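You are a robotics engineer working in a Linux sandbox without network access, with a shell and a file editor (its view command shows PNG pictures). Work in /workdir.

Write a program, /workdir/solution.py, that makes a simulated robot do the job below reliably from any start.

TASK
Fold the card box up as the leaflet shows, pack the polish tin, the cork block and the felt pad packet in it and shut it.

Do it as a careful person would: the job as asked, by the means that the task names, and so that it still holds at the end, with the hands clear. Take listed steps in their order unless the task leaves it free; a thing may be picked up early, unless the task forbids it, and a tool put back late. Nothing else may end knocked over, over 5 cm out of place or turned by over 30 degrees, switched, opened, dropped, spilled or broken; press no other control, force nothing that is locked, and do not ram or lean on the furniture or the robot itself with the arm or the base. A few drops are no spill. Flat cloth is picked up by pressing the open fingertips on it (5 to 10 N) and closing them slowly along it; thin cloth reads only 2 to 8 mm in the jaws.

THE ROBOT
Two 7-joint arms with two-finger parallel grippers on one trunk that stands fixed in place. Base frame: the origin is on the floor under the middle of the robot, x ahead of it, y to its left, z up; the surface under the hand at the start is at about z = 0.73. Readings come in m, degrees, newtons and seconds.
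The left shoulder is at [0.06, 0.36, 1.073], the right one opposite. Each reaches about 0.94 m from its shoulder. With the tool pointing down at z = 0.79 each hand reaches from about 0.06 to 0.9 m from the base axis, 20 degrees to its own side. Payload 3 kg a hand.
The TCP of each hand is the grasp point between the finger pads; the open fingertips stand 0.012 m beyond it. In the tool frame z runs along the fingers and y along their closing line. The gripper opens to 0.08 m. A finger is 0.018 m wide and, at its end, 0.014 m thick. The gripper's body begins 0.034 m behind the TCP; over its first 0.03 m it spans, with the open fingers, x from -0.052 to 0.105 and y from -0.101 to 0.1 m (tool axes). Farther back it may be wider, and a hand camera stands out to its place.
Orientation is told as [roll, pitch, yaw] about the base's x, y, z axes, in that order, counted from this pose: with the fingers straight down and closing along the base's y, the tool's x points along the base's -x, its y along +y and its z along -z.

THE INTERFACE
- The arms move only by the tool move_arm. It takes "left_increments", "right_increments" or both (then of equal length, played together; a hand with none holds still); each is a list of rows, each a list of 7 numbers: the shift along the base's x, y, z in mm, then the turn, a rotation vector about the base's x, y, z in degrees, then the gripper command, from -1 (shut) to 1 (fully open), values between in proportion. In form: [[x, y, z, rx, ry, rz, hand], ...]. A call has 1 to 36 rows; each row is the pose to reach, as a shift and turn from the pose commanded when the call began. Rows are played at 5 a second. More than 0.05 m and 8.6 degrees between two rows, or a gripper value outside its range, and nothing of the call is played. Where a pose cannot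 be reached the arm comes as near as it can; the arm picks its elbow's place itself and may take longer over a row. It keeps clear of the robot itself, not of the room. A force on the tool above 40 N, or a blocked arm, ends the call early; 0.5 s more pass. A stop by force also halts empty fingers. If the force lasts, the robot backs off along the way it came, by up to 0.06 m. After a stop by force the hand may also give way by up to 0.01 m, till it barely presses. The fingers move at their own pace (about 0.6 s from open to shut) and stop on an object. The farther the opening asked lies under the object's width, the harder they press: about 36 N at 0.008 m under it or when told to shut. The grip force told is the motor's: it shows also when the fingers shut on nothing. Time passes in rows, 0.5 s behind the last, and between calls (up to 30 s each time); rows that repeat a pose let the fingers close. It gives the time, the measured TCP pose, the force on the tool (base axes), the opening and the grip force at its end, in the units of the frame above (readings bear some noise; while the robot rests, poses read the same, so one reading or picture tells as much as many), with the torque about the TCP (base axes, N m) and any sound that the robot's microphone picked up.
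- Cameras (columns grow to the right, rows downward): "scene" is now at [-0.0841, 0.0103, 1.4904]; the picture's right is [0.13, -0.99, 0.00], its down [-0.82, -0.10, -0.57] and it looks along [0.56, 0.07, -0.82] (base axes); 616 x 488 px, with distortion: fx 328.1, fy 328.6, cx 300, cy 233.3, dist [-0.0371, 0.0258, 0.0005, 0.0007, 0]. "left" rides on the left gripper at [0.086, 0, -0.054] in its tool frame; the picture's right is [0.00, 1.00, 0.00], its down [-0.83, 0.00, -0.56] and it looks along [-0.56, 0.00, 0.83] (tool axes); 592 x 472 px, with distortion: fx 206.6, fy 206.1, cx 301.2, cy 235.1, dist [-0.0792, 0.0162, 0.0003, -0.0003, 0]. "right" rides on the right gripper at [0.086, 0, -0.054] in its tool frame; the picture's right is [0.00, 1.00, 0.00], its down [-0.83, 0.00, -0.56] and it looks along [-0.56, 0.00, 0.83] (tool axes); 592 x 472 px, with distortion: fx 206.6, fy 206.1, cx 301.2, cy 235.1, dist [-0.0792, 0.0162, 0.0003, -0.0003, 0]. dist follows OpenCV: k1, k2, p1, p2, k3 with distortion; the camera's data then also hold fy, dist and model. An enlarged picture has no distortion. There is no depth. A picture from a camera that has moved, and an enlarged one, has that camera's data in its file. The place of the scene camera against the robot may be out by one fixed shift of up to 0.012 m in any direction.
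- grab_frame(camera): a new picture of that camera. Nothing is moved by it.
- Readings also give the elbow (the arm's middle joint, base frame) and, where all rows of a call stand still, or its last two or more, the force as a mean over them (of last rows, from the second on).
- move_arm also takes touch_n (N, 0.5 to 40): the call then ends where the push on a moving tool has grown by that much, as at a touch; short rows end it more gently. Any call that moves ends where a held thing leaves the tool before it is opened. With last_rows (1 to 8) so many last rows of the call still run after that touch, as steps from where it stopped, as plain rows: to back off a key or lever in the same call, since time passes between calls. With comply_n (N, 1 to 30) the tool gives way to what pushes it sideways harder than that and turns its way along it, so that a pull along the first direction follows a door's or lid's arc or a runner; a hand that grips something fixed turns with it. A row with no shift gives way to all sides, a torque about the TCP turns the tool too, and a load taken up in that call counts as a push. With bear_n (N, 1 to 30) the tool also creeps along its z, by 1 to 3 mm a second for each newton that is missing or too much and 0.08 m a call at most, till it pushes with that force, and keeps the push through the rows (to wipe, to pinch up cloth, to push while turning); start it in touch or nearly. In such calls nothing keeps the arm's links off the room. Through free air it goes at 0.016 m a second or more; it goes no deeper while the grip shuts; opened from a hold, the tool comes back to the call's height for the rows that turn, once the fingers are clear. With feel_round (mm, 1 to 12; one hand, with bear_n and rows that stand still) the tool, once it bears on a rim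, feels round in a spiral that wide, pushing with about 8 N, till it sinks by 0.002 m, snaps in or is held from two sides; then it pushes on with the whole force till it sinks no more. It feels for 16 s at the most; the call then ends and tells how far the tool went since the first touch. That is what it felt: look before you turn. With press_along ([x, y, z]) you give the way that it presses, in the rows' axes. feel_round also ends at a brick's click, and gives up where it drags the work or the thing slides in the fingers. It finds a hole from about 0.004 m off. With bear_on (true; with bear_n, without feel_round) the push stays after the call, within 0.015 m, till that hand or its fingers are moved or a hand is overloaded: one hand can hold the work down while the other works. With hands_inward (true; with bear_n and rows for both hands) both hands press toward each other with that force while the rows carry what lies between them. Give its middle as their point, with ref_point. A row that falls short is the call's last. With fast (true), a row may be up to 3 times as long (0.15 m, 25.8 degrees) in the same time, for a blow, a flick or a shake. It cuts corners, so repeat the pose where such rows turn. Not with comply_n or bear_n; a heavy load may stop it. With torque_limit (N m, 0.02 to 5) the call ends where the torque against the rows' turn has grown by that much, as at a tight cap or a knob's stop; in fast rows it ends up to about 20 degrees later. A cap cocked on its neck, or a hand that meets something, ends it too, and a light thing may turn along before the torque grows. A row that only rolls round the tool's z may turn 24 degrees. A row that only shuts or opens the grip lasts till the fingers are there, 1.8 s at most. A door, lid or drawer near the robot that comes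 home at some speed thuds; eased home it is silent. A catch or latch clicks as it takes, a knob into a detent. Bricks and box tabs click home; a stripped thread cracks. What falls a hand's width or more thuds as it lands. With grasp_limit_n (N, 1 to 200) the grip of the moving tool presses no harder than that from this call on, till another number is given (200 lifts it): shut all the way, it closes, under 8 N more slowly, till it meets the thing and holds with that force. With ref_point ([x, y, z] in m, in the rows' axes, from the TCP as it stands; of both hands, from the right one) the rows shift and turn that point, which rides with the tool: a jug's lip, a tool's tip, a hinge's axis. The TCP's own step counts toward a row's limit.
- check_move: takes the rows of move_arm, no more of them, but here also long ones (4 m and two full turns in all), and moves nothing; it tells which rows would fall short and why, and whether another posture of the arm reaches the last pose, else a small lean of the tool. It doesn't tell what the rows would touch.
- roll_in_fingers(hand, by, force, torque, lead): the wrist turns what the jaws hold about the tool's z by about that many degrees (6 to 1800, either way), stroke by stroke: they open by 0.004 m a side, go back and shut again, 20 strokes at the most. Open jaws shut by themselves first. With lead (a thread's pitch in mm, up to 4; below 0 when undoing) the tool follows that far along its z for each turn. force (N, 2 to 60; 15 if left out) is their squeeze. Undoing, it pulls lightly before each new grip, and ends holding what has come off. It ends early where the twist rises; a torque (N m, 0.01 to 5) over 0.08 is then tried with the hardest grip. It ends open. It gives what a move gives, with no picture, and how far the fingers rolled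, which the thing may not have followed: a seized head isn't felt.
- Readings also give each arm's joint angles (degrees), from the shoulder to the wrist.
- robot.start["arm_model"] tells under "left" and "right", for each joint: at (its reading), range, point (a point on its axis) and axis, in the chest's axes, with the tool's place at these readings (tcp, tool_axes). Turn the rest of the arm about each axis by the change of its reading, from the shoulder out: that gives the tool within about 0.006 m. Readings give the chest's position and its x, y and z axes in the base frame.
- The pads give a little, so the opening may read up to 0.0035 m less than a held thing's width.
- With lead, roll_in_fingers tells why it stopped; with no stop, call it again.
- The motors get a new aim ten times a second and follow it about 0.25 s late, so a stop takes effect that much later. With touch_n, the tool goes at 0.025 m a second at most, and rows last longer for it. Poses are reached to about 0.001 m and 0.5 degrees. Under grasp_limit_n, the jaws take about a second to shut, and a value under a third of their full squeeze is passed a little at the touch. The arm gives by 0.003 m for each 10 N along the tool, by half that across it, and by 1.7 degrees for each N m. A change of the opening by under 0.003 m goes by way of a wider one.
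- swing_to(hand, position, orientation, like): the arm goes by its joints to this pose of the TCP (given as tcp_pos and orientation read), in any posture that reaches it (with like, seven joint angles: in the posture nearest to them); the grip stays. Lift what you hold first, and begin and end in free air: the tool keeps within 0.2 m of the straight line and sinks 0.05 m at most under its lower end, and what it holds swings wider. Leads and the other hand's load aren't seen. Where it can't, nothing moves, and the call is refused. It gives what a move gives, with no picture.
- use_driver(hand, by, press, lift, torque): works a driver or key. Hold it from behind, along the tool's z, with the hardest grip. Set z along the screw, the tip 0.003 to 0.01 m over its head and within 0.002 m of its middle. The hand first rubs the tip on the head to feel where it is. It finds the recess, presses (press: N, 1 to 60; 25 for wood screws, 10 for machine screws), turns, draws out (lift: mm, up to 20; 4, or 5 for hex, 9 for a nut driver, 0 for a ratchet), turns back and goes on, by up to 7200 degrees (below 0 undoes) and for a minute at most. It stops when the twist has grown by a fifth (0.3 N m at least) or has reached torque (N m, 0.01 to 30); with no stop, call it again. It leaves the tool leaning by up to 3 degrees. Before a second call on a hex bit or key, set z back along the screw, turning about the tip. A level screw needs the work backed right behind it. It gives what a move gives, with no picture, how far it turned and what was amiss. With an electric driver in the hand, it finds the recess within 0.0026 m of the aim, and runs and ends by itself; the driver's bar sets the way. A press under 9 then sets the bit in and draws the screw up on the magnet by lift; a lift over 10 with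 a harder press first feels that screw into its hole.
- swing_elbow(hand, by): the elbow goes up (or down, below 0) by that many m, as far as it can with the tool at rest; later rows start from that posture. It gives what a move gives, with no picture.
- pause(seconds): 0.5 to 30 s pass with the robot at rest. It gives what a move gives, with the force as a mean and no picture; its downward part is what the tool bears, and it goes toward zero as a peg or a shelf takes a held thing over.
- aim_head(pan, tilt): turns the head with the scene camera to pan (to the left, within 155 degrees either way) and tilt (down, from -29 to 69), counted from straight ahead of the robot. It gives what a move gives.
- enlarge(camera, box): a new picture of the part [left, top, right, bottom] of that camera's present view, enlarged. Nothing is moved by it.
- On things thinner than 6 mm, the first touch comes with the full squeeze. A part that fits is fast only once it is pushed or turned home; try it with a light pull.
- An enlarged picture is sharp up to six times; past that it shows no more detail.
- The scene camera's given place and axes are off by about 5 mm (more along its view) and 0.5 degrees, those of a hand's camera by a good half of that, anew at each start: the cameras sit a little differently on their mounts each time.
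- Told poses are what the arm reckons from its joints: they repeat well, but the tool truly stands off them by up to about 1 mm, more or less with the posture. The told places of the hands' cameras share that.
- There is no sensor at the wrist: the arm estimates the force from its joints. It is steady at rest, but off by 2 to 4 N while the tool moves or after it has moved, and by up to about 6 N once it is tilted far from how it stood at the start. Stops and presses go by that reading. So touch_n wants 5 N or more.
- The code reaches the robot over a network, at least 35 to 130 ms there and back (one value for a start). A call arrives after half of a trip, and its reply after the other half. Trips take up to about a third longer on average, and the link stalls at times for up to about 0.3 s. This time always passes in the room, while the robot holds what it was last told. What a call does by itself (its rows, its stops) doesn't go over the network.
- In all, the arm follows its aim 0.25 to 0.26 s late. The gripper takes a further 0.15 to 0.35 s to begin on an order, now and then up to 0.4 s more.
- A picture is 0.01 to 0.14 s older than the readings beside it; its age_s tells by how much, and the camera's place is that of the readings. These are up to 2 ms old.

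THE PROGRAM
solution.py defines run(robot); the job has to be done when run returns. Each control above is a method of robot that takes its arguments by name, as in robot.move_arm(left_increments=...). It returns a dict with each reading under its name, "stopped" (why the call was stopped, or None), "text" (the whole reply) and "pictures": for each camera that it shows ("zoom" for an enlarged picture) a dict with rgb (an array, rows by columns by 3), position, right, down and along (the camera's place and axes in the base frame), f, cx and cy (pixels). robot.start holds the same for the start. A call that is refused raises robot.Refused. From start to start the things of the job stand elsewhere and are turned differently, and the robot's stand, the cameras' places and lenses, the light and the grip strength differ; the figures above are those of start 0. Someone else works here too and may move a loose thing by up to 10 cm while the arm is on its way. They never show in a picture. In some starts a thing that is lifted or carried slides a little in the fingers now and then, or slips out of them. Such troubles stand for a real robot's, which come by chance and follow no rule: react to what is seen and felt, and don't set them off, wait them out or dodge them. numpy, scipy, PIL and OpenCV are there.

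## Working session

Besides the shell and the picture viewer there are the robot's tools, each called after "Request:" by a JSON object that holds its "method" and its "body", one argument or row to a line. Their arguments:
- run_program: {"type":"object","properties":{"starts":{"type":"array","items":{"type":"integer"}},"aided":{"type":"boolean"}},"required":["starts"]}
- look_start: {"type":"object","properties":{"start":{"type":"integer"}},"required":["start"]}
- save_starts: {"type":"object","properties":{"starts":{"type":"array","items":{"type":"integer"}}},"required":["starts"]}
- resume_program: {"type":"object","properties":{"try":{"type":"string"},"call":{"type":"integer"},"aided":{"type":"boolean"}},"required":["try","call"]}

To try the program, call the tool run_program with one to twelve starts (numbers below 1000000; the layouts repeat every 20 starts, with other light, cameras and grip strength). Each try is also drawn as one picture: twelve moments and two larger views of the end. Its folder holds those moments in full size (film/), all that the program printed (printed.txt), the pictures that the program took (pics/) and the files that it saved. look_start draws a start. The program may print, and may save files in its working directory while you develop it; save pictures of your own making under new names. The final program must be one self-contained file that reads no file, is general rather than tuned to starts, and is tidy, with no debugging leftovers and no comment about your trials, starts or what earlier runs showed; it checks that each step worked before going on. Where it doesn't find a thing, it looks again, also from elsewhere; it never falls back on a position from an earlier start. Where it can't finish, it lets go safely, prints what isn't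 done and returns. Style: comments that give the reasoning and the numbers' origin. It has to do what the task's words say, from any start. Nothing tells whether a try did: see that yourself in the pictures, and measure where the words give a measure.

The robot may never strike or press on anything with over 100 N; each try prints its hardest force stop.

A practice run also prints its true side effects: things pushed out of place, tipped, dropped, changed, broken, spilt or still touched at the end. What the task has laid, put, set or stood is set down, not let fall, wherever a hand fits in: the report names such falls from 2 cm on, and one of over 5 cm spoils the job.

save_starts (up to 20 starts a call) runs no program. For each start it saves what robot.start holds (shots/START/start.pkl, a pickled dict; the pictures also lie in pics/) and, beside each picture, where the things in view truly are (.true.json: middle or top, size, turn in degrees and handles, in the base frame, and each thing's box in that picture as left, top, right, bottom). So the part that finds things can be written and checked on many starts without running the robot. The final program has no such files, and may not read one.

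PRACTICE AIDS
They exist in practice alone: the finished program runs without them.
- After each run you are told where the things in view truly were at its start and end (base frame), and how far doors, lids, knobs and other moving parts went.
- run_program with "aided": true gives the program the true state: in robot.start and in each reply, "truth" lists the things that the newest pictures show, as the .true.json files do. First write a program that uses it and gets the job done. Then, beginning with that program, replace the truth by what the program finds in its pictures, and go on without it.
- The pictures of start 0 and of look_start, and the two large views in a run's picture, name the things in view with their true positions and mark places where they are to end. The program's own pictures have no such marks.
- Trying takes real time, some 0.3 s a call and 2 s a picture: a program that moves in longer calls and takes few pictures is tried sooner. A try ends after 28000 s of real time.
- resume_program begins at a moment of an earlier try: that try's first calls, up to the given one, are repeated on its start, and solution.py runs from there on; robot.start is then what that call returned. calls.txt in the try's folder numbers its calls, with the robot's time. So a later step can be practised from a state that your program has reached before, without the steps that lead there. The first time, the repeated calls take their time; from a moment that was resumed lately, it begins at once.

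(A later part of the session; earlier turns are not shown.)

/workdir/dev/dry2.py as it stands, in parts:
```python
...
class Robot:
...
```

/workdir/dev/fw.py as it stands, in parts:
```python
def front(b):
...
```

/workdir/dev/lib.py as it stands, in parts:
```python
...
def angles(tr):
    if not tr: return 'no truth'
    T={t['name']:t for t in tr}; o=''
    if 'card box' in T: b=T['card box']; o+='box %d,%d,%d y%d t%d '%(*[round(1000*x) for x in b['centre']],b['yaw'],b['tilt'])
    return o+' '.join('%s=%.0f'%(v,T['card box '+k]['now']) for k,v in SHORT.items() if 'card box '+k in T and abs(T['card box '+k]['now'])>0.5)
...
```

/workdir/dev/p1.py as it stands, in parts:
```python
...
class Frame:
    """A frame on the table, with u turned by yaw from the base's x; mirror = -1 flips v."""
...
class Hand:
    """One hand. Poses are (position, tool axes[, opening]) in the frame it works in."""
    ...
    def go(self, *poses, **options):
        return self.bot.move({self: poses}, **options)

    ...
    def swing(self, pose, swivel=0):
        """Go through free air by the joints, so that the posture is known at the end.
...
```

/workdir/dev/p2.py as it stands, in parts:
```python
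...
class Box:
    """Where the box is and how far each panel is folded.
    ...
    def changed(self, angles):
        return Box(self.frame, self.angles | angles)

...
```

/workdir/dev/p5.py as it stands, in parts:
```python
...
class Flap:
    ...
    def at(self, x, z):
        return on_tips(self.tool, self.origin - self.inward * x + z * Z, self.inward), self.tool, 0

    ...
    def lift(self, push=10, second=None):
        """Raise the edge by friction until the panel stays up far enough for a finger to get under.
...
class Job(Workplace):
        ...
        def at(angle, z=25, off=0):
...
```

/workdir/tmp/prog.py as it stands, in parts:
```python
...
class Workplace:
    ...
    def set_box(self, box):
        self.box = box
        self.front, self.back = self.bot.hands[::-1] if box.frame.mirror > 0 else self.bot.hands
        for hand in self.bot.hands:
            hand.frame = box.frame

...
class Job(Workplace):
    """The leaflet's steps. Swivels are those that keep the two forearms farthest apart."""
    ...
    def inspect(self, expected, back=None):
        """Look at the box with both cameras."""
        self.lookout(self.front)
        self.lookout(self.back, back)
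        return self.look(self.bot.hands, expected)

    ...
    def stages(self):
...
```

```bash
cd /workdir; cat dev/p5.py
```

```text
# ---------------------------------------------------------------------------- folding

# A crease that is held for 4 s keeps about 58 % of its angle, so it is folded well past its aim.
SET_TIME = 4
ENDS = {'far': 1, 'near': -1}    # the sign of u


def hold(hand, tool, point, load):
    """Press the shut fingers on point, so that the force on them is load."""
    hand.go((on_tips(tool, point + 40 * Z), tool, 0), (on_tips(tool, point + 6 * Z), tool))
    hand.tare()
    hand.go((on_tips(tool, point - load[2] / STIFFNESS[2] * Z), tool), step=3)
    hand.bear(load)
    if hand.force[2] < load[2] / 2:
        raise Trouble('there is nothing under the holding hand')


def let_go(hand, height=130):
    hand.shift(15 * Z, step=8)
    hand.rise(height)


def finger_side(lean, v, z, up=0, u=0):
    """The hand at the lid's end, leaning outward; its fingers' inner side, up from the tip, at v, z."""
    tool = attitude(-90, lean)
    return vec(u, v, z) - tool @ vec(-9, 0, TIP - up), tool, 0


def on_lid(wall, lid, reach, out=0.0):
    """v, z of the lid, reach from its crease and out from its middle, at these two crease angles."""
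    total = wall + lid
    return (vec(WALL_V + WALL_HEIGHT * cos(wall), CARD / 2 + WALL_HEIGHT * sin(wall))
            + reach * vec(cos(total), sin(total)) + out * vec(sin(total), -cos(total)))


class Flap:
    """A panel that lies on the table and is folded by one shut hand while the other holds.

    x counts outward from the crease at origin; inward is the way that the hand pushes.
    """

    def __init__(self, hand, tool, origin, inward, length):
        self.hand, self.tool, self.origin, self.inward, self.length = hand, tool, origin, inward, length

    def at(self, x, z):
        return on_tips(self.tool, self.origin - self.inward * x + z * Z, self.inward), self.tool, 0

    def edge(self, angle, press, under):
        """The finger against the panel's free edge, press mm into it and under mm below it."""
        return self.at(self.length * cos(angle) + CARD / 2 * sin(angle) - press, self.length * sin(angle) - under)

    def face(self, angle, radius, press):
        out = CARD / 2 - press
        return self.at(radius * cos(angle) + out * sin(angle), CARD / 2 + radius * sin(angle) - out * cos(angle))

    def lift(self, push=10, second=None):
        """Raise the edge by friction until the panel stays up far enough for a finger to get under.

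        The edge slips off the finger's end near 20 degrees, so this takes two strokes.
        """
        hand, length, low = self.hand, self.length, 0.5
        hand.go(self.at(length + 8, 50), self.at(length + 8, 4))
        hand.feel_level(0, 8)
        hand.go(self.at(length + 8, low + 1), self.at(length + 4, low), step=3)
        hand.tare()
        x = length - 5
        for _ in range(5):
            hand.go(self.at(x, low), step=3)
            force = -hand.force @ self.inward
            if force > push - 1.5:
                break
            x -= min(4, (push - force) / 2)
        else:
            raise Trouble('the edge was not felt')
        felt = (self.at(0, 0)[0] - hand.position) @ self.inward + 0.2 * force    # it gives 0.2 mm/N
        self.origin, press = self.origin - self.inward * (felt - length), felt - x
        hand.go(*[self.edge(angle, press + more, 0) for angle, more in
                  ((8, 1), (16, 2), (23, 3), *[(30, 3)] * 8)], step=15)
        hand.go(self.at(length + 8, 0.45 * length), self.at(length + 8, 6), self.at(length + 8, low))
        stroke = second(press) if second else [
            self.edge(angle, share * press, under) for angle, share, under in
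            ((10, 1, 2), (18, 1, 4), (26, 1, 5), (34, 0.9, 6), (43, 0.7, 6), (52, 0.6, 6))]
        hand.go(*[self.at(length - x, low) for x in (-2, 3, press, press)], *stroke, step=12)

    def push_over(self, radius, peak, load=0):
        """From under the raised edge, push the panel round to peak, and there press with load."""
        hand = self.hand
        hand.go(self.at(self.length + 8, 22), self.at(self.length + 8, 4), self.at(self.length + 3, 3),
                *[self.edge(angle, 3, 9 + max(0, angle - 40) / 20) for angle in (18, *range(30, 81, 10))],
                *[self.face(angle, radius, 2) for angle in (*range(90, peak, 10), peak)], step=10)
        for _ in range(4):
            if hand.force[2] > load - 2 or not load:
                break
            hand.shift(1.5 * self.inward - min(8, (load - hand.force[2]) / 1.2) * Z, step=3)
        hand.bot.wait(SET_TIME)
        hand.go(*[self.face(angle, radius, -3) for angle in (140, 120, 100, 80)],
                self.at(25, radius), self.at(25, 90), step=15)


class Job(Workplace):
    """The leaflet's steps. Swivels are those that keep the two forearms farthest apart."""

    def step(self, what, act, check):
        """Act and check, up to three times; act is told how often it was tried before."""
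        for tried in range(3):
            for part in (lambda: act(tried), check):
                try:
                    if part():
                        return
                except Trouble as trouble:
                    print(f'{what}: {trouble}')
                    self.retreat()
        raise GiveUp(f'{what} did not work')

    def inspect(self, expected, back=None):
        """Look at the box with both cameras."""
        self.lookout(self.front)
        self.lookout(self.back, back)
        return self.look(self.bot.hands, expected)

    def hold_base(self, u, v, load):
        tool = attitude(0, 16)
        self.back.swing((on_tips(tool, vec(u, v, 130)), tool))
        hold(self.back, tool, vec(u, v, CARD), load)

    def hold_rim(self, lean):
        tool = attitude(90, -lean)
        self.front.swing((on_tips(tool, vec(0, -110, 140)), tool), 15)
        hold(self.front, tool, vec(0, RIM_V, RIM_Z), 20 * Z)

    # ------------------------------------------------------------------------ 2: sides

    def side(self, end):
        name, sign = f'{end} side', ENDS[end]

        def act(tried):
            flap = Flap(self.front, attitude(90, -22), vec(sign * SIDE_U, -16, 0), -sign * U, 48.5)
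            self.front.swing((flap.at(56, 130)[0] - 90 * V, flap.tool))
            # A little preload against the push, or the arm's give lets the blank slide.
            self.hold_base(-sign * 15, 72, vec(-sign * 4, 0, 27))
            if self.box.angles[name] < 15:
                self.front.go(flap.at(56, 90))
                flap.lift()
                self.front.go(flap.at(56, 40))
            # Over the base the hand must keep away from the holder. At 25 N the ears lie on the card.
            flap.origin = flap.origin - 46 * V
            flap.push_over(38, 155, load=25)
            self.front.shift(vec(0, -50, 40))
            let_go(self.back)

        self.step(f'Folding the {name}', act, lambda: self.inspect({name: 93})[name] > 84)

    # ------------------------------------------------------------------------ 3, 6: ears

    def ear(self, hand, tool, sign, way, peak):
        """Swing an ear in with a fingertip's corner; way is the sign of v at its end of the side."""
        corners = TIP_CORNERS @ tool.T

        def at(angle, z=25, off=0):
            along = vec(-sign * sin(angle), way * cos(angle), 0)
            push = vec(-sign * cos(angle), -way * sin(angle), 0)
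            ahead = corners @ push
            corner = np.average(corners, 0, np.exp((ahead - ahead.max()) / 1.5))
            corner += push * (ahead.max() - corner @ push)
            corner[2] = corners[:, 2].min()
            return vec(sign * SIDE_U, way * EAR_V, z) + 40 * along - (CARD / 2 + off) * push - corner, tool, 0

        # Pressing the sides down has bent the ears outward by up to 45 degrees.
        hand.go(at(-65, 80), at(-65), *[at(angle) for angle in (*range(-50, peak, 10), peak)])
        self.bot.wait(SET_TIME)
        hand.go(*[at(angle, off=2) for angle in (*range(peak, 55, -20), 55)], at(55, 80))

    def ears(self, which):
        names, way = [f'{end} {which} ear' for end in ENDS], -1 if which == 'front' else 1
        hand, tool = self.front if way < 0 else self.back, attitude(-90 * way, 18 * way)

        def act(tried):
            hand.swing((vec(0, 170 * way, 150), tool), 0 if way < 0 else -20)
            if way < 0:
                self.hold_base(0, 75, 20 * Z)
            else:
                self.hold_rim(12)
            for name, sign in zip(names, ENDS.values()):
                if self.box.angles[name] < 65:
                    self.ear(hand, tool, sign, way, 150)
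            hand.shift(vec(0, 40 * way, 50))
            let_go(self.bot.other(hand))

        def check():
            angles = self.inspect(dict.fromkeys(names, 84))
            return min(angles[name] for name in names) >= 65

        self.step(f'Folding the {which} ears', act, check)

    # ------------------------------------------------------------------------ 4, 5: front wall

    def raise_front(self, tried):
        """The wall, its top and the inner wall rise as one strip, 101 long."""
        hand, flap = self.front, Flap(self.front, attitude(), vec(0, -WALL_V, 0), V, 101)

        def strip(angle, radius, lean, u=-28):
            tool = attitude(0, -lean)
            corners = TIP_CORNERS @ tool.T
            point = flap.origin + vec(u, -radius * cos(angle), radius * sin(angle))
            return point - corners[corners[:, 1] > 0].mean(0), tool, 0

        hand.swing(flap.at(120, 130))
        self.hold_base(45, 60, vec(0, 3, 27))
        flap.lift(9, lambda press: [
            flap.edge(8, press + 1, 3), strip(16, 90, 7, 0), strip(26, 87, 14, 0), strip(38, 83, 22, -10),
            strip(50, 80, 30, -20), strip(65, 78, 30), strip(80, 78, 30), strip(92, 78, 30)])
        self.bot.wait(3)
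        hand.go(strip(70, 80, 30), strip(45, 85, 30), strip(30, 115, 30), step=20)
        hand.shift(vec(0, -20, 70))
        let_go(self.back)

    def roll_front(self, tried):
        """One open finger rolls the strip over the ears; then the jaws pinch its tabs to their slots."""
        hand, wide = self.front, 42

        def pad(inside, z, lean, opening=wide):
            """The end of the inner finger's pad, inside mm behind the front crease."""
            tool = attitude(0, -lean)
            return vec(-28, inside - WALL_V, z) - tool @ vec(0, opening / 2, TIP), tool, opening

        hand.swing(pad(-125, 130, 30))
        self.hold_base(45, 60, vec(0, 3, 27))
        hand.go(*[pad(-125, 55, 30)] * 3, pad(-105, 55, 30))
        hand.go(pad(-60, 60, 30), pad(-35, 72, 30), pad(-12, 78, 30), step=12)
        hand.go(pad(5, 78, 30), pad(20, 74, 30), pad(31, 66, 30), pad(35, 56, 30), pad(38, 44, 20),
                pad(40, 34, 10), step=6)
        # The outer finger now backs the wall, and the palm needs the holder's room.
        let_go(self.back, 100)
        self.back.shift(vec(0, 120, 50))
        hand.go(pad(40.5, 27, 0), pad(40.5, 6, 0), step=6)
        # Leaning inward brings the squeeze to the inner wall's foot, where the tabs are.
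        hand.go(*[pad(30, 5, -8, 30)] * 4, *[pad(20, 4.5, -18, 26)] * 4)
        hand.go(*[(*pad(12, 4.5, -18, 18)[:2], 0)] * 15)
        hand.go(*[(*pad(8.3, 6, 0, 9.8)[:2], 0)] * 3)
        self.pinched = hand.width
        hand.grip(24)
        hand.rise(80)
        hand.grip(0)
        hold(hand, attitude(), vec(0, RIM_V, RIM_Z), 23 * Z)    # the tabs click home
        self.bot.wait(2)
        let_go(hand)

    def front_wall(self):
        locked = {'front wall': 90, 'wall top': 90, 'inner wall': 90}

        def is_locked():
            # Two layers with an ear between them are 9.8 thick; a tab off its slot makes it 18.
            angles = self.inspect(locked)
            return self.pinched < 13 and angles['front wall'] > 80 and angles['wall top'] > 60

        self.pinched = OPEN
        self.step('Raising the front wall', self.raise_front,
                  lambda: self.inspect({'front wall': 40})['front wall'] > 20)
        self.step('Rolling in the inner wall', self.roll_front, is_locked)
        self.set_box(self.box.changed(locked))

    # ------------------------------------------------------------------------ 7: back wall

    def raise_back(self, tried):
        """Pulling the rim tips the tray and lifts the lid's end, so that a finger gets under it."""
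        hand = self.back
        self.hold_rim(0)
        hand.swing(finger_side(30, 365, 120), -25)
        flat = self.box.angles['back wall'] < 8
        if flat:
            self.front.shift(-12 * V, step=3)
        hand.go(finger_side(30, 365, 34), finger_side(30, 327, 34), step=15)
        if flat:
            self.front.shift(12 * V, step=3)
        # The lid gives a little too, so the wall is upright when the finger is at 103 degrees.
        arc = [finger_side(36 if angle < 20 else 40, WALL_V + radius * cos(angle), radius * sin(angle))
               for angle, radius in ((15, 236), (25, 232), (35, 228), (50, 224), (60, 223), (70, 223),
                                     (80, 223), (90, 223), (97, 222), (103, 221))]
        hand.go(*arc, step=20)
        hand.go(*arc[-2:0:-1])
        hand.shift(60 * V, vec(0, 60, 80))
        let_go(self.front)

    def back_wall(self):
        self.step('Raising the back wall', self.raise_back,
                  lambda: self.inspect({'back wall': 25, 'lid': 0}, 280)['back wall'] > 14)

    # ------------------------------------------------------------------------ 8: wings and flap

    def press_lid(self):
        """Lay the lid flat, which rocks the tray back. Returns the poses by which to let it rise."""
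        hand, wall, lid = self.front, self.box.angles['back wall'], self.box.angles['lid']

        def pose(rocked):
            slope = wall + lid - rocked
            tool = attitude(90, -12 - max(0, slope - 20) / 2)
            corners = TIP_CORNERS @ tool.T
            touching = corners[np.argsort(corners @ vec(0, -sin(slope), cos(slope)))[:2]].mean(0)
            v, z = on_lid(max(0, wall - rocked), min(lid, slope), 50, -CARD / 2)
            return vec(0, v, z) - touching, tool, 0

        self.back.swing((vec(0, 360, HIGH), attitude(-90, 20)), -20)
        hand.swing((vec(0, 60, 190), pose(-15)[1]), 25)
        hand.go(pose(-15))
        hand.tare()
        hand.go(*[pose(rocked) for rocked in np.linspace(0, wall + lid, 8)], step=12)
        hand.shift(-9 * Z, step=3)
        hand.bear(25 * Z)
        self.set_box(Box(self.box.frame.moved(0, 8 * self.box.frame.mirror, 0),
                         self.box.angles | {'base': wall + lid, 'back wall': 0, 'lid': 0}))
        return [pose(rocked) for rocked in np.linspace(wall + lid, -10, 8)]

    def look_at_lid(self, expected):
        self.back.rise(110)
        self.back.swing((vec(0, 300, 160), attitude(-90)), -20)
        return self.look([self.back], expected)

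    def wing(self, end):
        name, sign = f'{end} wing', ENDS[end]
        flap = Flap(self.back, attitude(-90, 28), vec(sign * WING_U, 278, 0), -sign * U, 40)
        self.front.bear(vec(-sign * 4, 0, 25))
        self.back.swing((flap.at(50, 110)[0] + 30 * V, flap.tool), -20)
        if self.box.angles[name] < 15:
            flap.lift()
        flap.push_over(30, 172)
        self.back.shift(vec(0, 30, 20))

    def lid_flap(self):
        hand, flap = self.back, Flap(self.back, attitude(-90), vec(25, FLAP_V, 0), -V, 39.5)

        def face(angle, lean):
            return finger_side(lean, flap.origin[1] + 30 * cos(angle), CARD / 2 + 30 * sin(angle), u=25)

        self.front.bear(vec(0, -3, 25))
        hand.swing(flap.at(50, 110), -20)
        if self.box.angles['flap'] < 15:
            flap.lift(8)
        hand.go(flap.at(48, 20), flap.at(48, 3))
        hand.go(flap.at(42, 3), *[flap.edge(angle, 3, 9) for angle in (18, 30, 40)],
                face(45, 5), face(60, 12), face(75, 20), *[face(angle, 25) for angle in range(90, 151, 15)], step=10)
        self.bot.wait(SET_TIME)
        hand.go(*[face(angle, 25) for angle in (130, 110, 90, 70)])
        hand.shift(vec(0, 40, 60))

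    def lid_rims(self):
        # A wing that stands under 90 degrees comes down on the side's top, not inside it.
        least = {'far wing': 91, 'near wing': 91, 'flap': 75}
        usual = {'far wing': 98, 'near wing': 98, 'flap': 86}

        def act(tried):
            start = self.box.frame
            way_up = self.press_lid()
            self.look_at_lid({'base': self.box.angles['base']})
            for name in least:
                for _ in range(2):
                    if self.box.angles[name] < least[name]:
                        self.lid_flap() if name == 'flap' else self.wing(name.split()[0])
                        self.look_at_lid({name: usual[name]})
            self.back.shift(vec(0, 90, 40))
            self.front.frame = start
            self.front.go(*way_up, (vec(0, 0, 190), way_up[-1][1]), step=15)

        def check():
            self.set_box(self.box.changed({'base': 0}))
            angles = self.inspect({'back wall': 22, 'lid': 0}, 280)
            return all(angles[name] >= least[name] - 3 for name in least)

        self.step('Folding the wings and the flap', act, check)

    # ------------------------------------------------------------------------ packing

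    def is_packed(self, thing):
        """On the floor of the box, where the wings and the flap come down past it."""
        u, v, _ = self.box.frame.from_base(thing.points()).T
        return abs(u).max() < 77 and v.min() > -76 and v.max() < 88

    def free_spot(self, thing):
        """Its own spot, unless something that has slipped lies there."""
        others = [self.box.frame.from_base(other.points())[:, :2] for other in self.things
                  if other is not thing and self.in_tray(other)]
        half = thing.size[:2] / 2

        def merit(spot):
            # The fingers stand 18 off the thing at its height, and 30 at the rim's.
            room = min(75 - abs(spot[0]) - half[0], spot[1] - half[1] + 55, 68 - spot[1] - half[1])
            for points in others:
                for size in (half, vec(9, half[1] + 16)):
                    room = min(room, (abs(points - spot) - size).max(1).min())
            return min(room, 4) - 0.02 * np.linalg.norm(spot - thing.spot)

        return max((thing.spot + (u, v) for u in range(-90, 91, 3) for v in range(-75, 76, 3)), key=merit)

    def pack(self, thing):
        def routes(hand):
            frame, (u, v) = self.box.frame, self.free_spot(thing)
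            start = frame.from_base(thing.frame.origin)
            # From the lid's end, round the open lid on the far side, where there is table below.
            ways = [[(u, v)], [(160, start[1]), (160, v), (u, v)]]
            return [[Frame(*frame.to_base(vec(*stop, 0))[:2], frame.yaw) for stop in way] for way in ways]

        self.move_thing(thing, lambda: self.is_packed(thing), routes, CARD)

    # ------------------------------------------------------------------------ 9: shut

    def shut(self, tried):
        hand, holder = self.back, self.front
        rest = min(25, self.box.angles['back wall'] + self.box.angles['lid'])

        def creases(slope):
            wall = min(90, rest + 0.83 * (slope - rest))    # the back wall takes most of the bend
            return wall, slope - wall

        def under(slope):
            return finger_side(36, *on_lid(*creases(slope), 173, CARD / 2), up=26)

        def push(slope):
            tool, normal = attitude(-90, 36), vec(0, -sin(slope), cos(slope))
            point = vec(0, *on_lid(*creases(slope), np.interp(slope, [120, 150], [152, 140]), CARD / 2))
            return point - tool @ (TIP * Z) - normal * 9 * abs(tool[:, 0] @ normal), tool, 0

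        def tuck(v, z):
            tool = attitude(90, -38)
            return vec(0, v, z) - tool @ vec(-9, 0, TIP), tool, 0

        self.hold_rim(38)
        position, tool, _ = under(min(13, rest - 9))
        hand.swing((position + vec(0, 45, 90), tool), -20)
        hand.go((position + 25 * V, tool, 0), (position, tool))
        hand.tare()
        hand.go(*map(under, (20, 30, 40, 50)), *map(push, range(60, 121, 10)), step=20)
        hand.go(*map(push, (126, 132, 138, 145, 153)), step=10)
        # The wings are in and steady the box. The flap would land on the rim, so it is tucked in.
        holder.go(tuck(-74, 68), tuck(-105, 80), tuck(-105, 88), step=10)
        hand.go(push(157), push(160), step=8)
        holder.go(tuck(-88, 88), tuck(-73, 88), step=5)
        self.bot.move({hand: [push(163), push(166), push(169)],
                       holder: [tuck(-74, 80), tuck(-75, 72), tuck(-76, 66)]}, step=5)
        holder.go(tuck(-85, 68), tuck(-150, 100), step=10)
        for slope in (173, 176, 178, 180, 182, 184):
            hand.go(push(slope), step=5)
            if hand.force[2] > 13:
                break
        self.bot.wait(SET_TIME + 1)
        hand.shift(20 * Z, step=3)
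        hand.shift(vec(0, 100, 100))

    def is_shut(self):
        self.bot.wait(3)
        angles = self.inspect({'back wall': 88, 'lid': 92}, 130)
        return angles['back wall'] > 80 and angles['back wall'] + angles['lid'] > 174

    # ------------------------------------------------------------------------ the whole job

    def stages(self):
        return [('finding everything', self.survey),
                ('making room', self.make_room),
                *[(f'the {end} side', lambda end=end: self.side(end)) for end in ENDS],
                ('the front ears', lambda: self.ears('front')),
                ('the front wall', self.front_wall),
                ('the back ears', lambda: self.ears('back')),
                ('the back wall', self.back_wall),
                ('the wings and the flap', self.lid_rims),
                *[(f'packing the {thing.name}', lambda thing=thing: self.pack(thing)) for thing in self.things],
                ('looking at the packed box', lambda: self.inspect({}, 280)),
                ('shutting the lid', lambda: self.step('Shutting the lid', self.shut, self.is_shut))]


def run(robot):
    job = Job(robot)
    stages = job.stages()
    for number, (_, stage) in enumerate(stages):
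        try:
            stage()
        except (GiveUp, Trouble) as reason:
            job.retreat()
            print(f'Stopped: {reason}. Not done: {", ".join(name for name, _ in stages[number:])}.')
            return
    print('The box is folded, packed and shut.')
```

```bash
cd /workdir; cat dev/dry2.py dev/vt.py; ls runs | tail -20; ls runs/032_start0
```

```text
# kinematic dry run of the whole program: min-norm IK, fake forces, fake vision
import sys,inspect; sys.path.insert(0,'/workdir/dev')
from vt import *
from scipy.spatial.transform import Rotation as Rot
ST=pickle.load(open('/workdir/shots/18/start.pkl','rb'))
ARM={h:S.Arm(h,ST) for h in('left','right')}
def ikstep(a,q,p,R,n=4):
    q=q.copy()
    for i in range(n):
        t,Q,P,A=a.forward(q); e=np.r_[(p-t)/1000,np.radians(S.rotation_between(Q,R))]
        J=np.vstack([np.cross(A,t-P).T/1000,A.T]); dq=J.T@np.linalg.solve(J@J.T+1e-5*np.eye(6),e)
        q=np.clip(q+np.degrees(dq)*min(1,.3/max(1e-9,abs(dq).max())),a.range[:,0],a.range[:,1])
        if abs(dq).max()<1e-3: break
    return q,np.linalg.norm(a.forward(q)[0]-p)
def balls(a,q):
    t,R,_,_=a.forward(q); z=R[:,2]
    return np.vstack([a.balls(q),np.c_[np.linspace(t-z*72-R[:,1]*72,t-z*72+R[:,1]*72,6),[37]*6],[[*(t+R@[88,0,-66]),24],[*(t+R@[55,0,-88]),18],[*(t+R@[-38,0,-65]),20]]])
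class Robot:
    class Refused(Exception): pass
    def __init__(s):
        s.q={h:ARM[h].rest.copy() for h in ARM}; s.t=0; s.log=[]; s.pose={h:ARM[h].forward(s.q[h])[:2] for h in ARM}; s.w={h:80 for h in ARM}; s.held=0; s.n=0; s.start=dict(ST); s.start.update(s.reply()); s.job=None
    def reply(s):
        r={'clock':s.t,'stopped':None,'text':''}; s.n+=1
        for h in ARM:
            p,R=s.pose[h]; r[h+'_tcp_pos']=list(p/1000); r[h+'_orientation']=list(Rot.from_matrix(R@S.DOWN).as_euler('xyz',degrees=True)); r[h+'_joint angles']=list(s.q[h]); r[h+'_ft_force']=[0,0,0]; r[h+'_grip_width']=max(s.w[h],s.held)/1000
        return r
    def note(s,err,swing=0):
        B={h:balls(ARM[h],s.q[h]) for h in ARM}; a,b=B['left'],B['right']
        d=np.linalg.norm(a[:,None,:3]-b[None,:,:3],axis=2)-a[:,None,3]-b[None,:,3]; d[-9:,-9:]=999
        both=np.vstack([a,b]); lf=99; bx=99
        if s.job and s.job.leaflet is not None:
            if not hasattr(s,'tree'): s.tree=S.cKDTree(s.job.leaflet)
            lf=min((s.tree.query(x[:-9,:3])[0]-x[:-9,3]).min() for x in(a,b))
            for h in ARM:
                t,R=ARM[h].forward(s.q[h])[:2]; P=S.hand_points(t,R,s.w[h])[::4]; lf=min(lf,s.tree.query(P,distance_upper_bound=60)[0].min())
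                if swing==h:
                    if s.bt[0] is not s.job.box: s.bt=(s.job.box,S.cKDTree(s.job.box.points()))
                    bx=min(bx,s.bt[1].query(P,distance_upper_bound=99)[0].min())
        if swing:
            P=[S.hand_points(*ARM[h].forward(s.q[h])[:2],s.w[h])[::2] for h in ARM]; d[-1,-1]=S.cKDTree(P[0]).query(P[1],distance_upper_bound=99)[0].min()
        s.log.append((s.tag,d.min(),-(a[:,1]+a[:,3]).max(),min(ARM[h].slack(s.q[h]) for h in ARM),-err,lf,bx))
    bt=(None,)
    def settag(s):
        f=[x.function for x in inspect.stack(0) if x.filename.endswith('prog.py') and x.function not in('call','play','move','go','shift','run','<lambda>','act','step','rise','swing','hold','lift','push_over','let_go','check','move_thing','<listcomp>','<genexpr>','feel_level','grip','is_locked','front_wall','back_wall','ear','make_room','lid_rims')]
        s.tag=s.stage+':'+'/'.join(f[::-1][:3])
    def move_arm(s,**k):
        s.settag(); W={h:k[h+'_increments'] for h in ARM if h+'_increments' in k}; P0=dict(s.pose); n=len(next(iter(W.values())))
        for i in range(n):
            e=0
            for h in W:
                r=W[h][i]; s.pose[h]=(P0[h][0]+r[:3],S.turn(r[3:6])@P0[h][1]); s.q[h],e1=ikstep(ARM[h],s.q[h],*s.pose[h]); e=max(e,e1); s.w[h]=(r[6]+1)*40
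            if i%3==0 or i==n-1: s.note(e)
        s.t+=n/5+.6; return s.reply()
    def swing_to(s,hand,position,orientation,like):
        s.settag(); s.tag+='*'; q0=s.q[hand]; q1=np.array(like); s.pose[hand]=(np.array(position)*1000,Rot.from_euler('xyz',orientation,degrees=True).as_matrix()@S.DOWN)
        for t in np.linspace(0,1,7)[1:]: s.q[hand]=q0+(q1-q0)*t; s.note(0,hand)
        s.t+=2; return s.reply()
    def pause(s,seconds): s.t+=seconds; return s.reply()
    def table(s):
        out={}
        for t,*x in s.log: out.setdefault(t,[]).append(x)
        return {t:np.min(x,0) for t,x in out.items()}
def force(h):
    fr=inspect.stack(0)[1]; L=fr.frame.f_locals
    if fr.function=='lift': return -10*L['self'].inward
    return np.array(L['load']) if np.ndim(L.get('load')) else S.vec(0,0,25 if fr.function=='push_over' else 0)
def dry(i,verbose=False,first=0,place=None):
    R=Replay('032_start%d'%i); vs=R.views(); r=Robot(); job=S.Job(r); r.job=job
    box=S.find_blank(vs); S.learn_colours(vs,box); job.leaflet=S.find_leaflet(vs); job.wall=S.find_wall(vs)
    [t.find(vs,[job.leaflet]) for t in job.things]
    share,seen=S.table_map(vs,lambda v:v.table()|v.card()); job.bare=(cv2.erode(np.uint8((share>.7)&seen),np.ones((15,15)))>0)&(S.MAP[...,0]>=min([t.frame.x for t in job.things]+[box.frame.x-60]))
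    job.set_box(box); keep=(S.View,S.Thing.find,S.find_blank,S.Box.fitted,S.Hand.force)
    def find(t,*a,**k): r.held=t.size[1] if inspect.stack(0)[1].function=='take' else 0; return True
    def fitted(b,*a,**k): b.support=999; return b
    def look(hands,expected=None): job.set_box(job.box.changed(expected or {})); return job.box.angles
    S.View=lambda h:None; S.Thing.find=find; S.find_blank=lambda v:job.box; S.Box.fitted=fitted; job.look=look; S.Hand.force=property(force)
    r.stage='s'; next(job.overviews()); before=[t.frame for t in job.things]
    try:
        for k,(name,stage) in enumerate(job.stages()):
            r.stage='%d'%k
            if k==0: continue
            if k==1 and place: job.set_box(S.Box(S.Frame(*place))); job.leaflet=job.leaflet+[2000,0,0]; del r.tree; continue
            if place and 'packing' in name: continue
            stage()
            if k==1: print(i,'goal',job.box.frame.origin[:2],'wall',job.wall,*['%s %d,%d>%d,%d'%(t.name[:4],b.x,b.y,t.frame.x,t.frame.y) for t,b in zip(job.things,before) if b is not t.frame])
    except (S.GiveUp,S.Trouble) as e: print('  FAILED',name,e)
    S.View,S.Thing.find,S.find_blank,S.Box.fitted,S.Hand.force=keep
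    print('  t %.0f calls %d ymax %.0f'%(r.t,r.n,-min(l[2] for l in r.log)))
    for t,x in r.table().items():
        if verbose or x[0]<16 or -x[1]>(570 if place else job.wall-15) or x[2]<4 or x[3]<-2 or x[4]<8 or x[5]<15: print('   ',t,'gap %.0f ymax %.0f slack %.0f err %.0f leaf %.0f box %.0f'%(x[0],-x[1],x[2],-x[3],x[4],x[5]))
if __name__=='__main__':
    for a in eval(sys.argv[1]):
        if isinstance(a,tuple): print(a); dry(0,len(sys.argv)>2,place=a)
        else: dry(a,len(sys.argv)>2)
# offline helpers: load the parts, fake a robot from a saved start
import sys,pickle,json,glob,time,numpy as np,cv2,types
np.set_printoptions(precision=1,suppress=True,linewidth=200)
src=''.join(open(f).read() for f in sorted(glob.glob('/workdir/dev/p[0-9].py')))
open('/workdir/tmp/prog.py','w').write(src); sys.path.insert(0,'/workdir/tmp')
import prog as S
def truth(i):
    T={}
    for c in ('scene','left','right'):
        for t in json.load(open(f'/workdir/shots/{i%20}/pics/000_{c}.true.json'))['things']: T[t['name']]=t
    return T
def shot(i):
    d=pickle.load(open(f'/workdir/shots/{i}/start.pkl','rb'))
    bot=S.Bot(types.SimpleNamespace(start=d))
    return bot,[S.View(h,d['pictures'][h.name]) for h in bot.hands]
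def draw(v,box=None,sc=1):
    im=v.rgb.clip(0,255).astype('u1')[...,::-1].copy(); im[~v.clear]//=2
    im=cv2.resize(im,None,fx=sc,fy=sc,interpolation=cv2.INTER_CUBIC)
    if box is not None:
        pn,pt,n,px=box.edges(v,3)
        for p in v.project(box.place(S.RIM_PANEL,S.RIM_POINT+[0,0,3])): cv2.circle(im,tuple(np.int32((p+.5)*sc)),0,(255,0,0),-1)
        for p in px: cv2.circle(im,tuple(np.int32((p+.5)*sc)),1 if sc>1 else 0,(0,0,255),-1)
    return im
def mont(ims,cols,sc=1,out='/workdir/tmp/m.png'):
    ims=[cv2.resize(i,None,fx=sc,fy=sc,interpolation=cv2.INTER_AREA) for i in ims]
    while len(ims)%cols: ims.append(ims[0]*0)
    cv2.imwrite(out,np.vstack([np.hstack(ims[i:i+cols]) for i in range(0,len(ims),cols)]))
class Replay:
    """views of a run folder"""
    def __init__(s,d):
        s.d=d if '/' in d else glob.glob('/workdir/runs/'+d)[0]; s.files=sorted(glob.glob(s.d+'/v*.pkl'),key=lambda f:int(f.split('/v')[-1][:-4])); s.bot=None
    def view(s,f):
        if isinstance(f,int): f=s.d+'/v%03d.pkl'%f
        r=pickle.load(open(f,'rb')); r['pic']['rgb']=cv2.imdecode(r['pic']['rgb'],1)
        if s.bot is None:
            st=dict(r['reply']); st['arm_model']=r['model'] or pickle.load(open('/workdir/shots/18/start.pkl','rb'))['arm_model']; s.bot=S.Bot(types.SimpleNamespace(start=st))
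        s.bot.reply=r['reply']; v=S.View(getattr(s.bot,r['cam']),r['pic']); v.truth={t['name']:t for t in r['truth'] or []}; v.n=f.split('/v')[-1][:-4]; return v
    def views(s,n=None): return [s.view(f) for f in s.files[:n]]
024_start18
025_start18
026_start18
027_start18
028_start18
029_start18
030_start18
031_start18
032_start0
032_start1
032_start10
032_start13
032_start14
032_start15
032_start16
032_start2
032_start3
032_start5
032_start6
032_start8
calls.txt
film
film.png
log.txt
pics
printed.txt
solution.py
v002.pkl
v003.pkl
v005.pkl
v006.pkl
```

```bash
cd /workdir; python3 - <<'E'
p='dev/p5.py'; s=open(p).read()
s=s.replace("""                self.at(25, radius), self.at(25, 90), step=15)""","""                self.at(25, radius), self.at(25, 62), self.at(-25, 85), step=15)""")
s=s.replace("""            self.front.swing((flap.at(56, 130)[0] - 90 * V, flap.tool))
""","""            self.front.swing((flap.at(-30, 130)[0] - 90 * V, flap.tool))
""")
s=s.replace("""            if self.box.angles[name] < 15:
                self.front.go(flap.at(56, 90))
                flap.lift()
""","""            self.front.go((flap.at(56, 65)[0] - 46 * V, flap.tool))
            if self.box.angles[name] < 15:
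                flap.lift()
""")
s=s.replace("""        self.back.swing((flap.at(50, 110)[0] + 30 * V, flap.tool), -20)
""","""        self.back.swing((flap.at(-30, 110)[0] + 30 * V, flap.tool), -20)
        self.back.go(flap.at(48, 60))
""")
open(p,'w').write(s)
E
time python3 dev/dry2.py "[(530,-110,0,1),(530,110,0,-1),(410,-110,0,1),(410,110,0,-1)]"
```

```text
(530, -110, 0, 1)
  t 440 calls 213 ymax 518
    13:shut gap -0 ymax 475 slack 37 err 0 leaf 2088 box 99
(530, 110, 0, -1)
  t 440 calls 213 ymax 584
    3:side gap 14 ymax 477 slack 17 err 0 leaf 2071 box 99
    5:raise_front gap 51 ymax 584 slack 29 err 0 leaf 2042 box 99
    13:shut gap -0 ymax 493 slack 37 err 0 leaf 2083 box 99
(410, -110, 0, 1)
  t 440 calls 213 ymax 533
    3:side* gap 237 ymax 470 slack 2 err -0 leaf 2222 box 99
    3:side/hold_base* gap 67 ymax 469 slack 2 err -0 leaf 2196 box 99
    3:side/hold_base gap 73 ymax 466 slack 2 err 0 leaf 2190 box 99
    3:side gap 17 ymax 466 slack 1 err 0 leaf 2190 box 99
    3:side/inspect/lookout* gap 48 ymax 470 slack 4 err -0 leaf 2195 box 99
    4:ears gap 27 ymax 466 slack 0 err 2 leaf 2077 box 99
    4:ears/inspect/lookout* gap 63 ymax 470 slack 2 err -0 leaf 2207 box 99
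    8:wing gap 14 ymax 471 slack 5 err 0 leaf 2073 box 99
    13:shut gap -0 ymax 472 slack 17 err 0 leaf 2186 box 99
(410, 110, 0, -1)
  t 440 calls 213 ymax 651
    3:side* gap 253 ymax 481 slack 2 err -0 leaf 2218 box 99
    3:side/hold_base* gap 67 ymax 477 slack 2 err -0 leaf 2197 box 99
    3:side/hold_base gap 71 ymax 477 slack 2 err 0 leaf 2191 box 99
    3:side gap -13 ymax 477 slack 1 err 0 leaf 2191 box 99
    3:side/inspect/lookout* gap 48 ymax 482 slack 4 err -0 leaf 2195 box 99
    4:ears gap 7 ymax 480 slack 0 err 2 leaf 2085 box 99
    4:ears/inspect/lookout* gap 63 ymax 482 slack 2 err -0 leaf 2206 box 99
    5:raise_front gap 45 ymax 651 slack 6 err 0 leaf 2162 box 99
    5:inspect/lookout* gap 54 ymax 605 slack 7 err -0 leaf 2167 box 57
    5:roll_front gap 14 ymax 494 slack 12 err 0 leaf 2162 box 99
    13:shut gap -0 ymax 480 slack 17 err 0 leaf 2176 box 99
real	0m18.011s
user	0m18.038s
sys	0m0.140s
```

```bash
cd /workdir; time python3 dev/dry2.py "[0,1,2,3,5,6]"
```

```text
0 goal [ 405. -110.] wall 645.0 cork 361,-336>380,-410
  t 556 calls 278 ymax 604
    1:park/take* gap 395 ymax 495 slack 1 err -0 leaf 278 box 99
    1:park/take gap 426 ymax 495 slack 1 err 0 leaf 380 box 99
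    3:side* gap 237 ymax 470 slack 2 err -0 leaf 321 box 99
    3:side/hold_base* gap 67 ymax 468 slack 2 err -0 leaf 247 box 99
    3:side/hold_base gap 73 ymax 466 slack 2 err 0 leaf 197 box 99
    3:side gap 17 ymax 466 slack 1 err 0 leaf 197 box 99
    3:side/inspect/lookout* gap 48 ymax 470 slack 3 err -0 leaf 240 box 99
    4:ears gap 27 ymax 466 slack 0 err 8 leaf 183 box 99
    4:ears/inspect/lookout* gap 63 ymax 470 slack 2 err -0 leaf 253 box 99
    5:roll_front gap 15 ymax 467 slack 11 err 0 leaf 168 box 99
    8:wing gap 14 ymax 472 slack 4 err 0 leaf 134 box 99
    13:shut gap -0 ymax 472 slack 16 err 0 leaf 236 box 99
Moving the cork block: the cork block was not grasped
Moving the cork block: the cork block was not grasped
Moving the cork block: the cork block was not grasped
Moving the cork block: the cork block was not grasped
Moving the cork block: the cork block was not grasped
  FAILED making room the cork block could not be moved
  t 325 calls 215 ymax 518
2 goal [ 530. -110.] wall 755.0 cork 675,-194>760,-260
  t 557 calls 278 ymax 707
    13:shut gap -0 ymax 475 slack 37 err 0 leaf 289 box 99
Moving the cork block: the cork block was not grasped
Moving the cork block: the cork block was not grasped
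Moving the cork block: the cork block was not grasped
Moving the cork block: the cork block was not grasped
Moving the cork block: the cork block was not grasped
  FAILED making room the cork block could not be moved
  t 325 calls 215 ymax 518
5 goal [ 400. -110.] wall 600.0 poli 473,-337>410,-400
  t 552 calls 277 ymax 538
    3:side* gap 237 ymax 470 slack 1 err -0 leaf 292 box 99
    3:side/hold_base* gap 67 ymax 468 slack 1 err -0 leaf 264 box 99
    3:side/hold_base gap 73 ymax 466 slack 1 err 0 leaf 215 box 99
    3:side gap 17 ymax 466 slack 0 err 1 leaf 215 box 99
    3:side/inspect/lookout* gap 47 ymax 470 slack 2 err -0 leaf 256 box 99
    4:ears gap 27 ymax 465 slack 0 err 16 leaf 134 box 99
    4:ears/inspect/lookout* gap 63 ymax 470 slack 2 err -0 leaf 270 box 99
    5:roll_front gap 14 ymax 467 slack 10 err 0 leaf 186 box 99
    8:wing gap 13 ymax 474 slack 4 err 0 leaf 32 box 99
    13:shut gap -0 ymax 472 slack 15 err 0 leaf 214 box 99
6 goal [405. 110.] wall 650.0 felt 416,340>500,410 poli 398,-283>540,-370
  t 580 calls 290 ymax 654
    3:side* gap 252 ymax 483 slack 2 err -0 leaf 290 box 99
    3:side/hold_base* gap 67 ymax 479 slack 2 err -0 leaf 295 box 99
    3:side/hold_base gap 70 ymax 479 slack 2 err 0 leaf 250 box 99
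    3:side gap -14 ymax 479 slack 1 err 0 leaf 250 box 99
    3:side/inspect/lookout* gap 48 ymax 484 slack 3 err -0 leaf 283 box 99
    4:ears gap 5 ymax 480 slack 0 err 9 leaf 98 box 99
    4:ears/inspect/lookout* gap 63 ymax 484 slack 2 err -0 leaf 283 box 99
    5:raise_front gap 45 ymax 654 slack 5 err 0 leaf 218 box 99
    5:roll_front gap 12 ymax 494 slack 11 err 0 leaf 218 box 99
    12:inspect/lookout* gap -3 ymax 499 slack 13 err -0 leaf 250 box 72
    13:shut gap -0 ymax 480 slack 16 err 0 leaf 224 box 99
real	0m32.637s
user	0m32.640s
sys	0m0.188s
```

```bash
cd /workdir; sed -i "s/r.held=t.size\[1\] if inspect.stack(0)\[1\].function=='take' else 0; return True/fr=inspect.stack(0)[1]; r.held=t.size[1 if fr.frame.f_locals['yaw']%180==0 else 0] if fr.function=='take' else 0; return True/" dev/dry2.py
cat > dev/opt.py <<'E'
# swivel scan for one stage: opt.py stage "front offsets" "back offsets"
import sys; sys.path.insert(0,'/workdir/dev')
from dry2 import *
PRE={'2':{}, '3':{'far side':93},'7':{},'8':{'back wall':25},'13':{'back wall':22}}
def one(k,place,df,db):
    r=Robot(); job=S.Job(r); r.job=job; r.stage=str(k)
    job.set_box(S.Box(S.Frame(*place),PRE.get(str(k))))
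    def look(hands,expected=None): job.set_box(job.box.changed(expected or {})); return job.box.angles
    job.look=look; S.Hand.force=property(force); job.retreat=lambda:1/0
    job.inspect({}); r.log=[]
    sw=S.Hand.swing
    def swing(h,pose,swivel=0):
        if inspect.stack(0)[1].function!='lookout': swivel+=df if h is job.front else db
        return sw(h,pose,swivel)
    S.Hand.swing=swing
    try: job.stages()[k][1]()
    except (S.GiveUp,S.Trouble,ZeroDivisionError) as e: return None
    finally: S.Hand.swing=sw
    one.r=r
    return np.min([l[1:] for l in r.log],0)
if __name__=='__main__':
  k=int(sys.argv[1]); PL=eval(sys.argv[4]) if len(sys.argv)>4 else [(530,-110,0,1),(402,-110,0,1),(530,110,0,-1),(402,110,0,-1)]
  for df in eval(sys.argv[2]):
    for db in eval(sys.argv[3]):
        o=[one(k,p,df,db) for p in PL]
        print(k,'%3d %3d'%(df,db),' | '.join('   --  ' if x is None else 'g%3.0f y%3.0f s%2.0f e%2.0f'%(x[0],-x[1],x[2],-x[3]) for x in o))
E
python3 dev/opt.py 3 "[-20,0,20]" "[-20,0,20]" & python3 dev/opt.py 4 "[-20,0,20]" "[-20,0,20]" > tmp/o4.txt; wait; cat tmp/o4.txt;  python3 dev/opt.py 5 "[-20,0,20,40]" "[-20,0,20]" & python3 dev/opt.py 13 "[-30,-15,0,15]" "[-20,0,20]" > tmp/o4.txt; wait; cat tmp/o4.txt
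```

```text
Folding the near side: the right hand cannot reach [ 332. -212.  875.]
Folding the near side: the left hand cannot reach [332. 212. 875.]
3 -20 -20 g  4 y474 s17 e 0 |    --   | g 14 y478 s17 e 0 |    --  
Folding the near side: the right hand cannot reach [ 332. -212.  875.]
Folding the near side: the left hand cannot reach [332. 212. 875.]
3 -20   0 g 22 y474 s17 e 0 |    --   | g 18 y478 s17 e 0 |    --  
Folding the near side: the right hand cannot reach [ 332. -212.  875.]
Folding the near side: the left hand cannot reach [332. 212. 875.]
3 -20  20 g 36 y477 s17 e 0 |    --   | g 32 y478 s17 e 0 |    --  
3   0 -20 g  3 y474 s17 e 0 | g -6 y470 s 0 e 0 | g 17 y478 s17 e 0 | g-11 y485 s 0 e 0
3   0   0 g 20 y474 s17 e 0 | g 17 y470 s 0 e 0 | g 14 y478 s17 e 0 | g-14 y485 s 0 e 0
3   0  20 g 36 y477 s17 e 0 | g 36 y473 s 0 e 0 | g 29 y478 s17 e 0 | g  6 y485 s 0 e 0
3  20 -20 g  1 y474 s17 e 0 | g  5 y470 s 1 e 0 | g 10 y480 s17 e 0 | g-23 y485 s 1 e 0
3  20   0 g 19 y474 s17 e 0 | g 27 y470 s 1 e 0 | g  8 y480 s17 e 0 | g-26 y485 s 1 e 0
3  20  20 g 36 y477 s17 e 0 | g 36 y473 s 1 e 0 | g 23 y480 s17 e 0 | g  0 y485 s 1 e 0
4 -20 -20 g 27 y474 s15 e 0 | g 27 y470 s 0 e30 | g 14 y478 s15 e 0 | g-14 y507 s 0 e31
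4 -20   0 g 27 y474 s15 e 0 | g 27 y470 s 0 e30 | g 27 y478 s15 e 0 | g  6 y507 s 0 e31
4 -20  20 g 27 y476 s15 e 0 | g 27 y472 s 0 e30 | g 27 y478 s15 e 0 | g 27 y507 s 0 e31
4   0 -20 g 27 y474 s14 e 0 | g 27 y470 s 0 e13 | g 22 y480 s14 e 0 | g-15 y485 s 0 e13
4   0   0 g 27 y474 s14 e 0 | g 27 y470 s 0 e13 | g 27 y480 s14 e 0 | g  5 y485 s 0 e13
4   0  20 g 27 y476 s14 e 0 | g 27 y472 s 0 e13 | g 27 y480 s14 e 0 | g 27 y485 s 0 e13
4  20 -20 g 27 y474 s14 e 0 | g 27 y470 s 0 e14 | g 27 y495 s14 e 0 | g-18 y489 s 0 e15
4  20   0 g 27 y474 s14 e 0 | g 27 y470 s 0 e14 | g 27 y495 s14 e 0 | g  3 y489 s 0 e15
4  20  20 g 27 y476 s14 e 0 | g 27 y472 s 0 e14 | g 27 y495 s14 e 0 | g 27 y489 s 0 e15
5 -20 -20 g 10 y474 s30 e 0 | g -9 y470 s 8 e 0 | g 15 y513 s30 e 0 | g -8 y509 s 8 e 0
5 -20   0 g 21 y474 s30 e 0 | g 10 y470 s 8 e 0 | g 21 y513 s30 e 0 | g  3 y509 s 8 e 0
5 -20  20 g 21 y480 s30 e 0 | g 21 y479 s 8 e 0 | g 21 y513 s30 e 0 | g 21 y509 s 8 e 0
5   0 -20 g 21 y474 s29 e 0 | g -5 y470 s 4 e 0 | g 21 y584 s29 e 0 | g -0 y655 s 4 e 0
5   0   0 g 21 y474 s29 e 0 | g 14 y470 s 4 e 0 | g 21 y584 s29 e 0 | g 11 y655 s 4 e 0
5   0  20 g 21 y480 s29 e 0 | g 21 y479 s 4 e 0 | g 21 y584 s29 e 0 | g 21 y655 s 4 e 0
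5  20 -20 g 21 y474 s27 e 0 | g  3 y470 s 6 e 0 | g 21 y643 s27 e 0 | g  8 y684 s 6 e 0
5  20   0 g 21 y474 s27 e 0 | g 21 y470 s 6 e 0 | g 21 y643 s27 e 0 | g 20 y684 s 6 e 0
5  20  20 g 21 y480 s27 e 0 | g 21 y479 s 6 e 0 | g 21 y643 s27 e 0 | g 21 y684 s 6 e 0
5  40 -20 g 21 y474 s27 e 0 | g  8 y470 s 6 e 0 | g 21 y677 s27 e 0 | g 12 y694 s 6 e 0
5  40   0 g 21 y474 s27 e 0 | g 21 y470 s 6 e 0 | g 21 y677 s27 e 0 | g 21 y694 s 6 e 0
5  40  20 g 21 y480 s27 e 0 | g 21 y479 s 6 e 0 | g 21 y677 s27 e 0 | g 21 y694 s 6 e 0
13 -30 -20 g -0 y474 s35 e 0 | g -0 y472 s12 e 0 | g -0 y478 s34 e 0 | g -0 y486 s12 e 0
13 -30   0 g -0 y474 s35 e 0 | g -0 y472 s12 e 0 | g -0 y478 s34 e 0 | g -0 y486 s12 e 0
13 -30  20 g -0 y480 s35 e 0 | g -0 y479 s12 e 0 | g -0 y478 s34 e 0 | g -0 y486 s12 e 0
13 -15 -20 g -0 y474 s35 e 0 | g -0 y472 s12 e 0 | g -0 y480 s34 e 0 | g -0 y485 s12 e 0
13 -15   0 g -0 y474 s35 e 0 | g -0 y472 s12 e 0 | g -0 y480 s34 e 0 | g -0 y485 s12 e 0
13 -15  20 g -0 y480 s35 e 0 | g -0 y479 s12 e 0 | g -0 y480 s34 e 0 | g -0 y485 s12 e 0
13   0 -20 g -0 y474 s35 e 0 | g -0 y472 s12 e 0 | g -0 y496 s34 e 0 | g -0 y485 s12 e 0
13   0   0 g -0 y474 s35 e 0 | g -0 y472 s12 e 0 | g -0 y496 s34 e 0 | g -0 y485 s12 e 0
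13   0  20 g -0 y480 s35 e 0 | g -0 y479 s12 e 0 | g -0 y496 s34 e 0 | g -0 y485 s12 e 0
13  15 -20 g -0 y474 s35 e 0 | g -0 y472 s12 e 0 | g -0 y521 s34 e 0 | g -0 y485 s12 e 0
13  15   0 g -0 y474 s35 e 0 | g -0 y472 s12 e 0 | g -0 y521 s34 e 0 | g -0 y485 s12 e 0
13  15  20 g -0 y480 s35 e 0 | g -0 y479 s12 e 0 | g -0 y521 s34 e 0 | g -0 y485 s12 e 0
```

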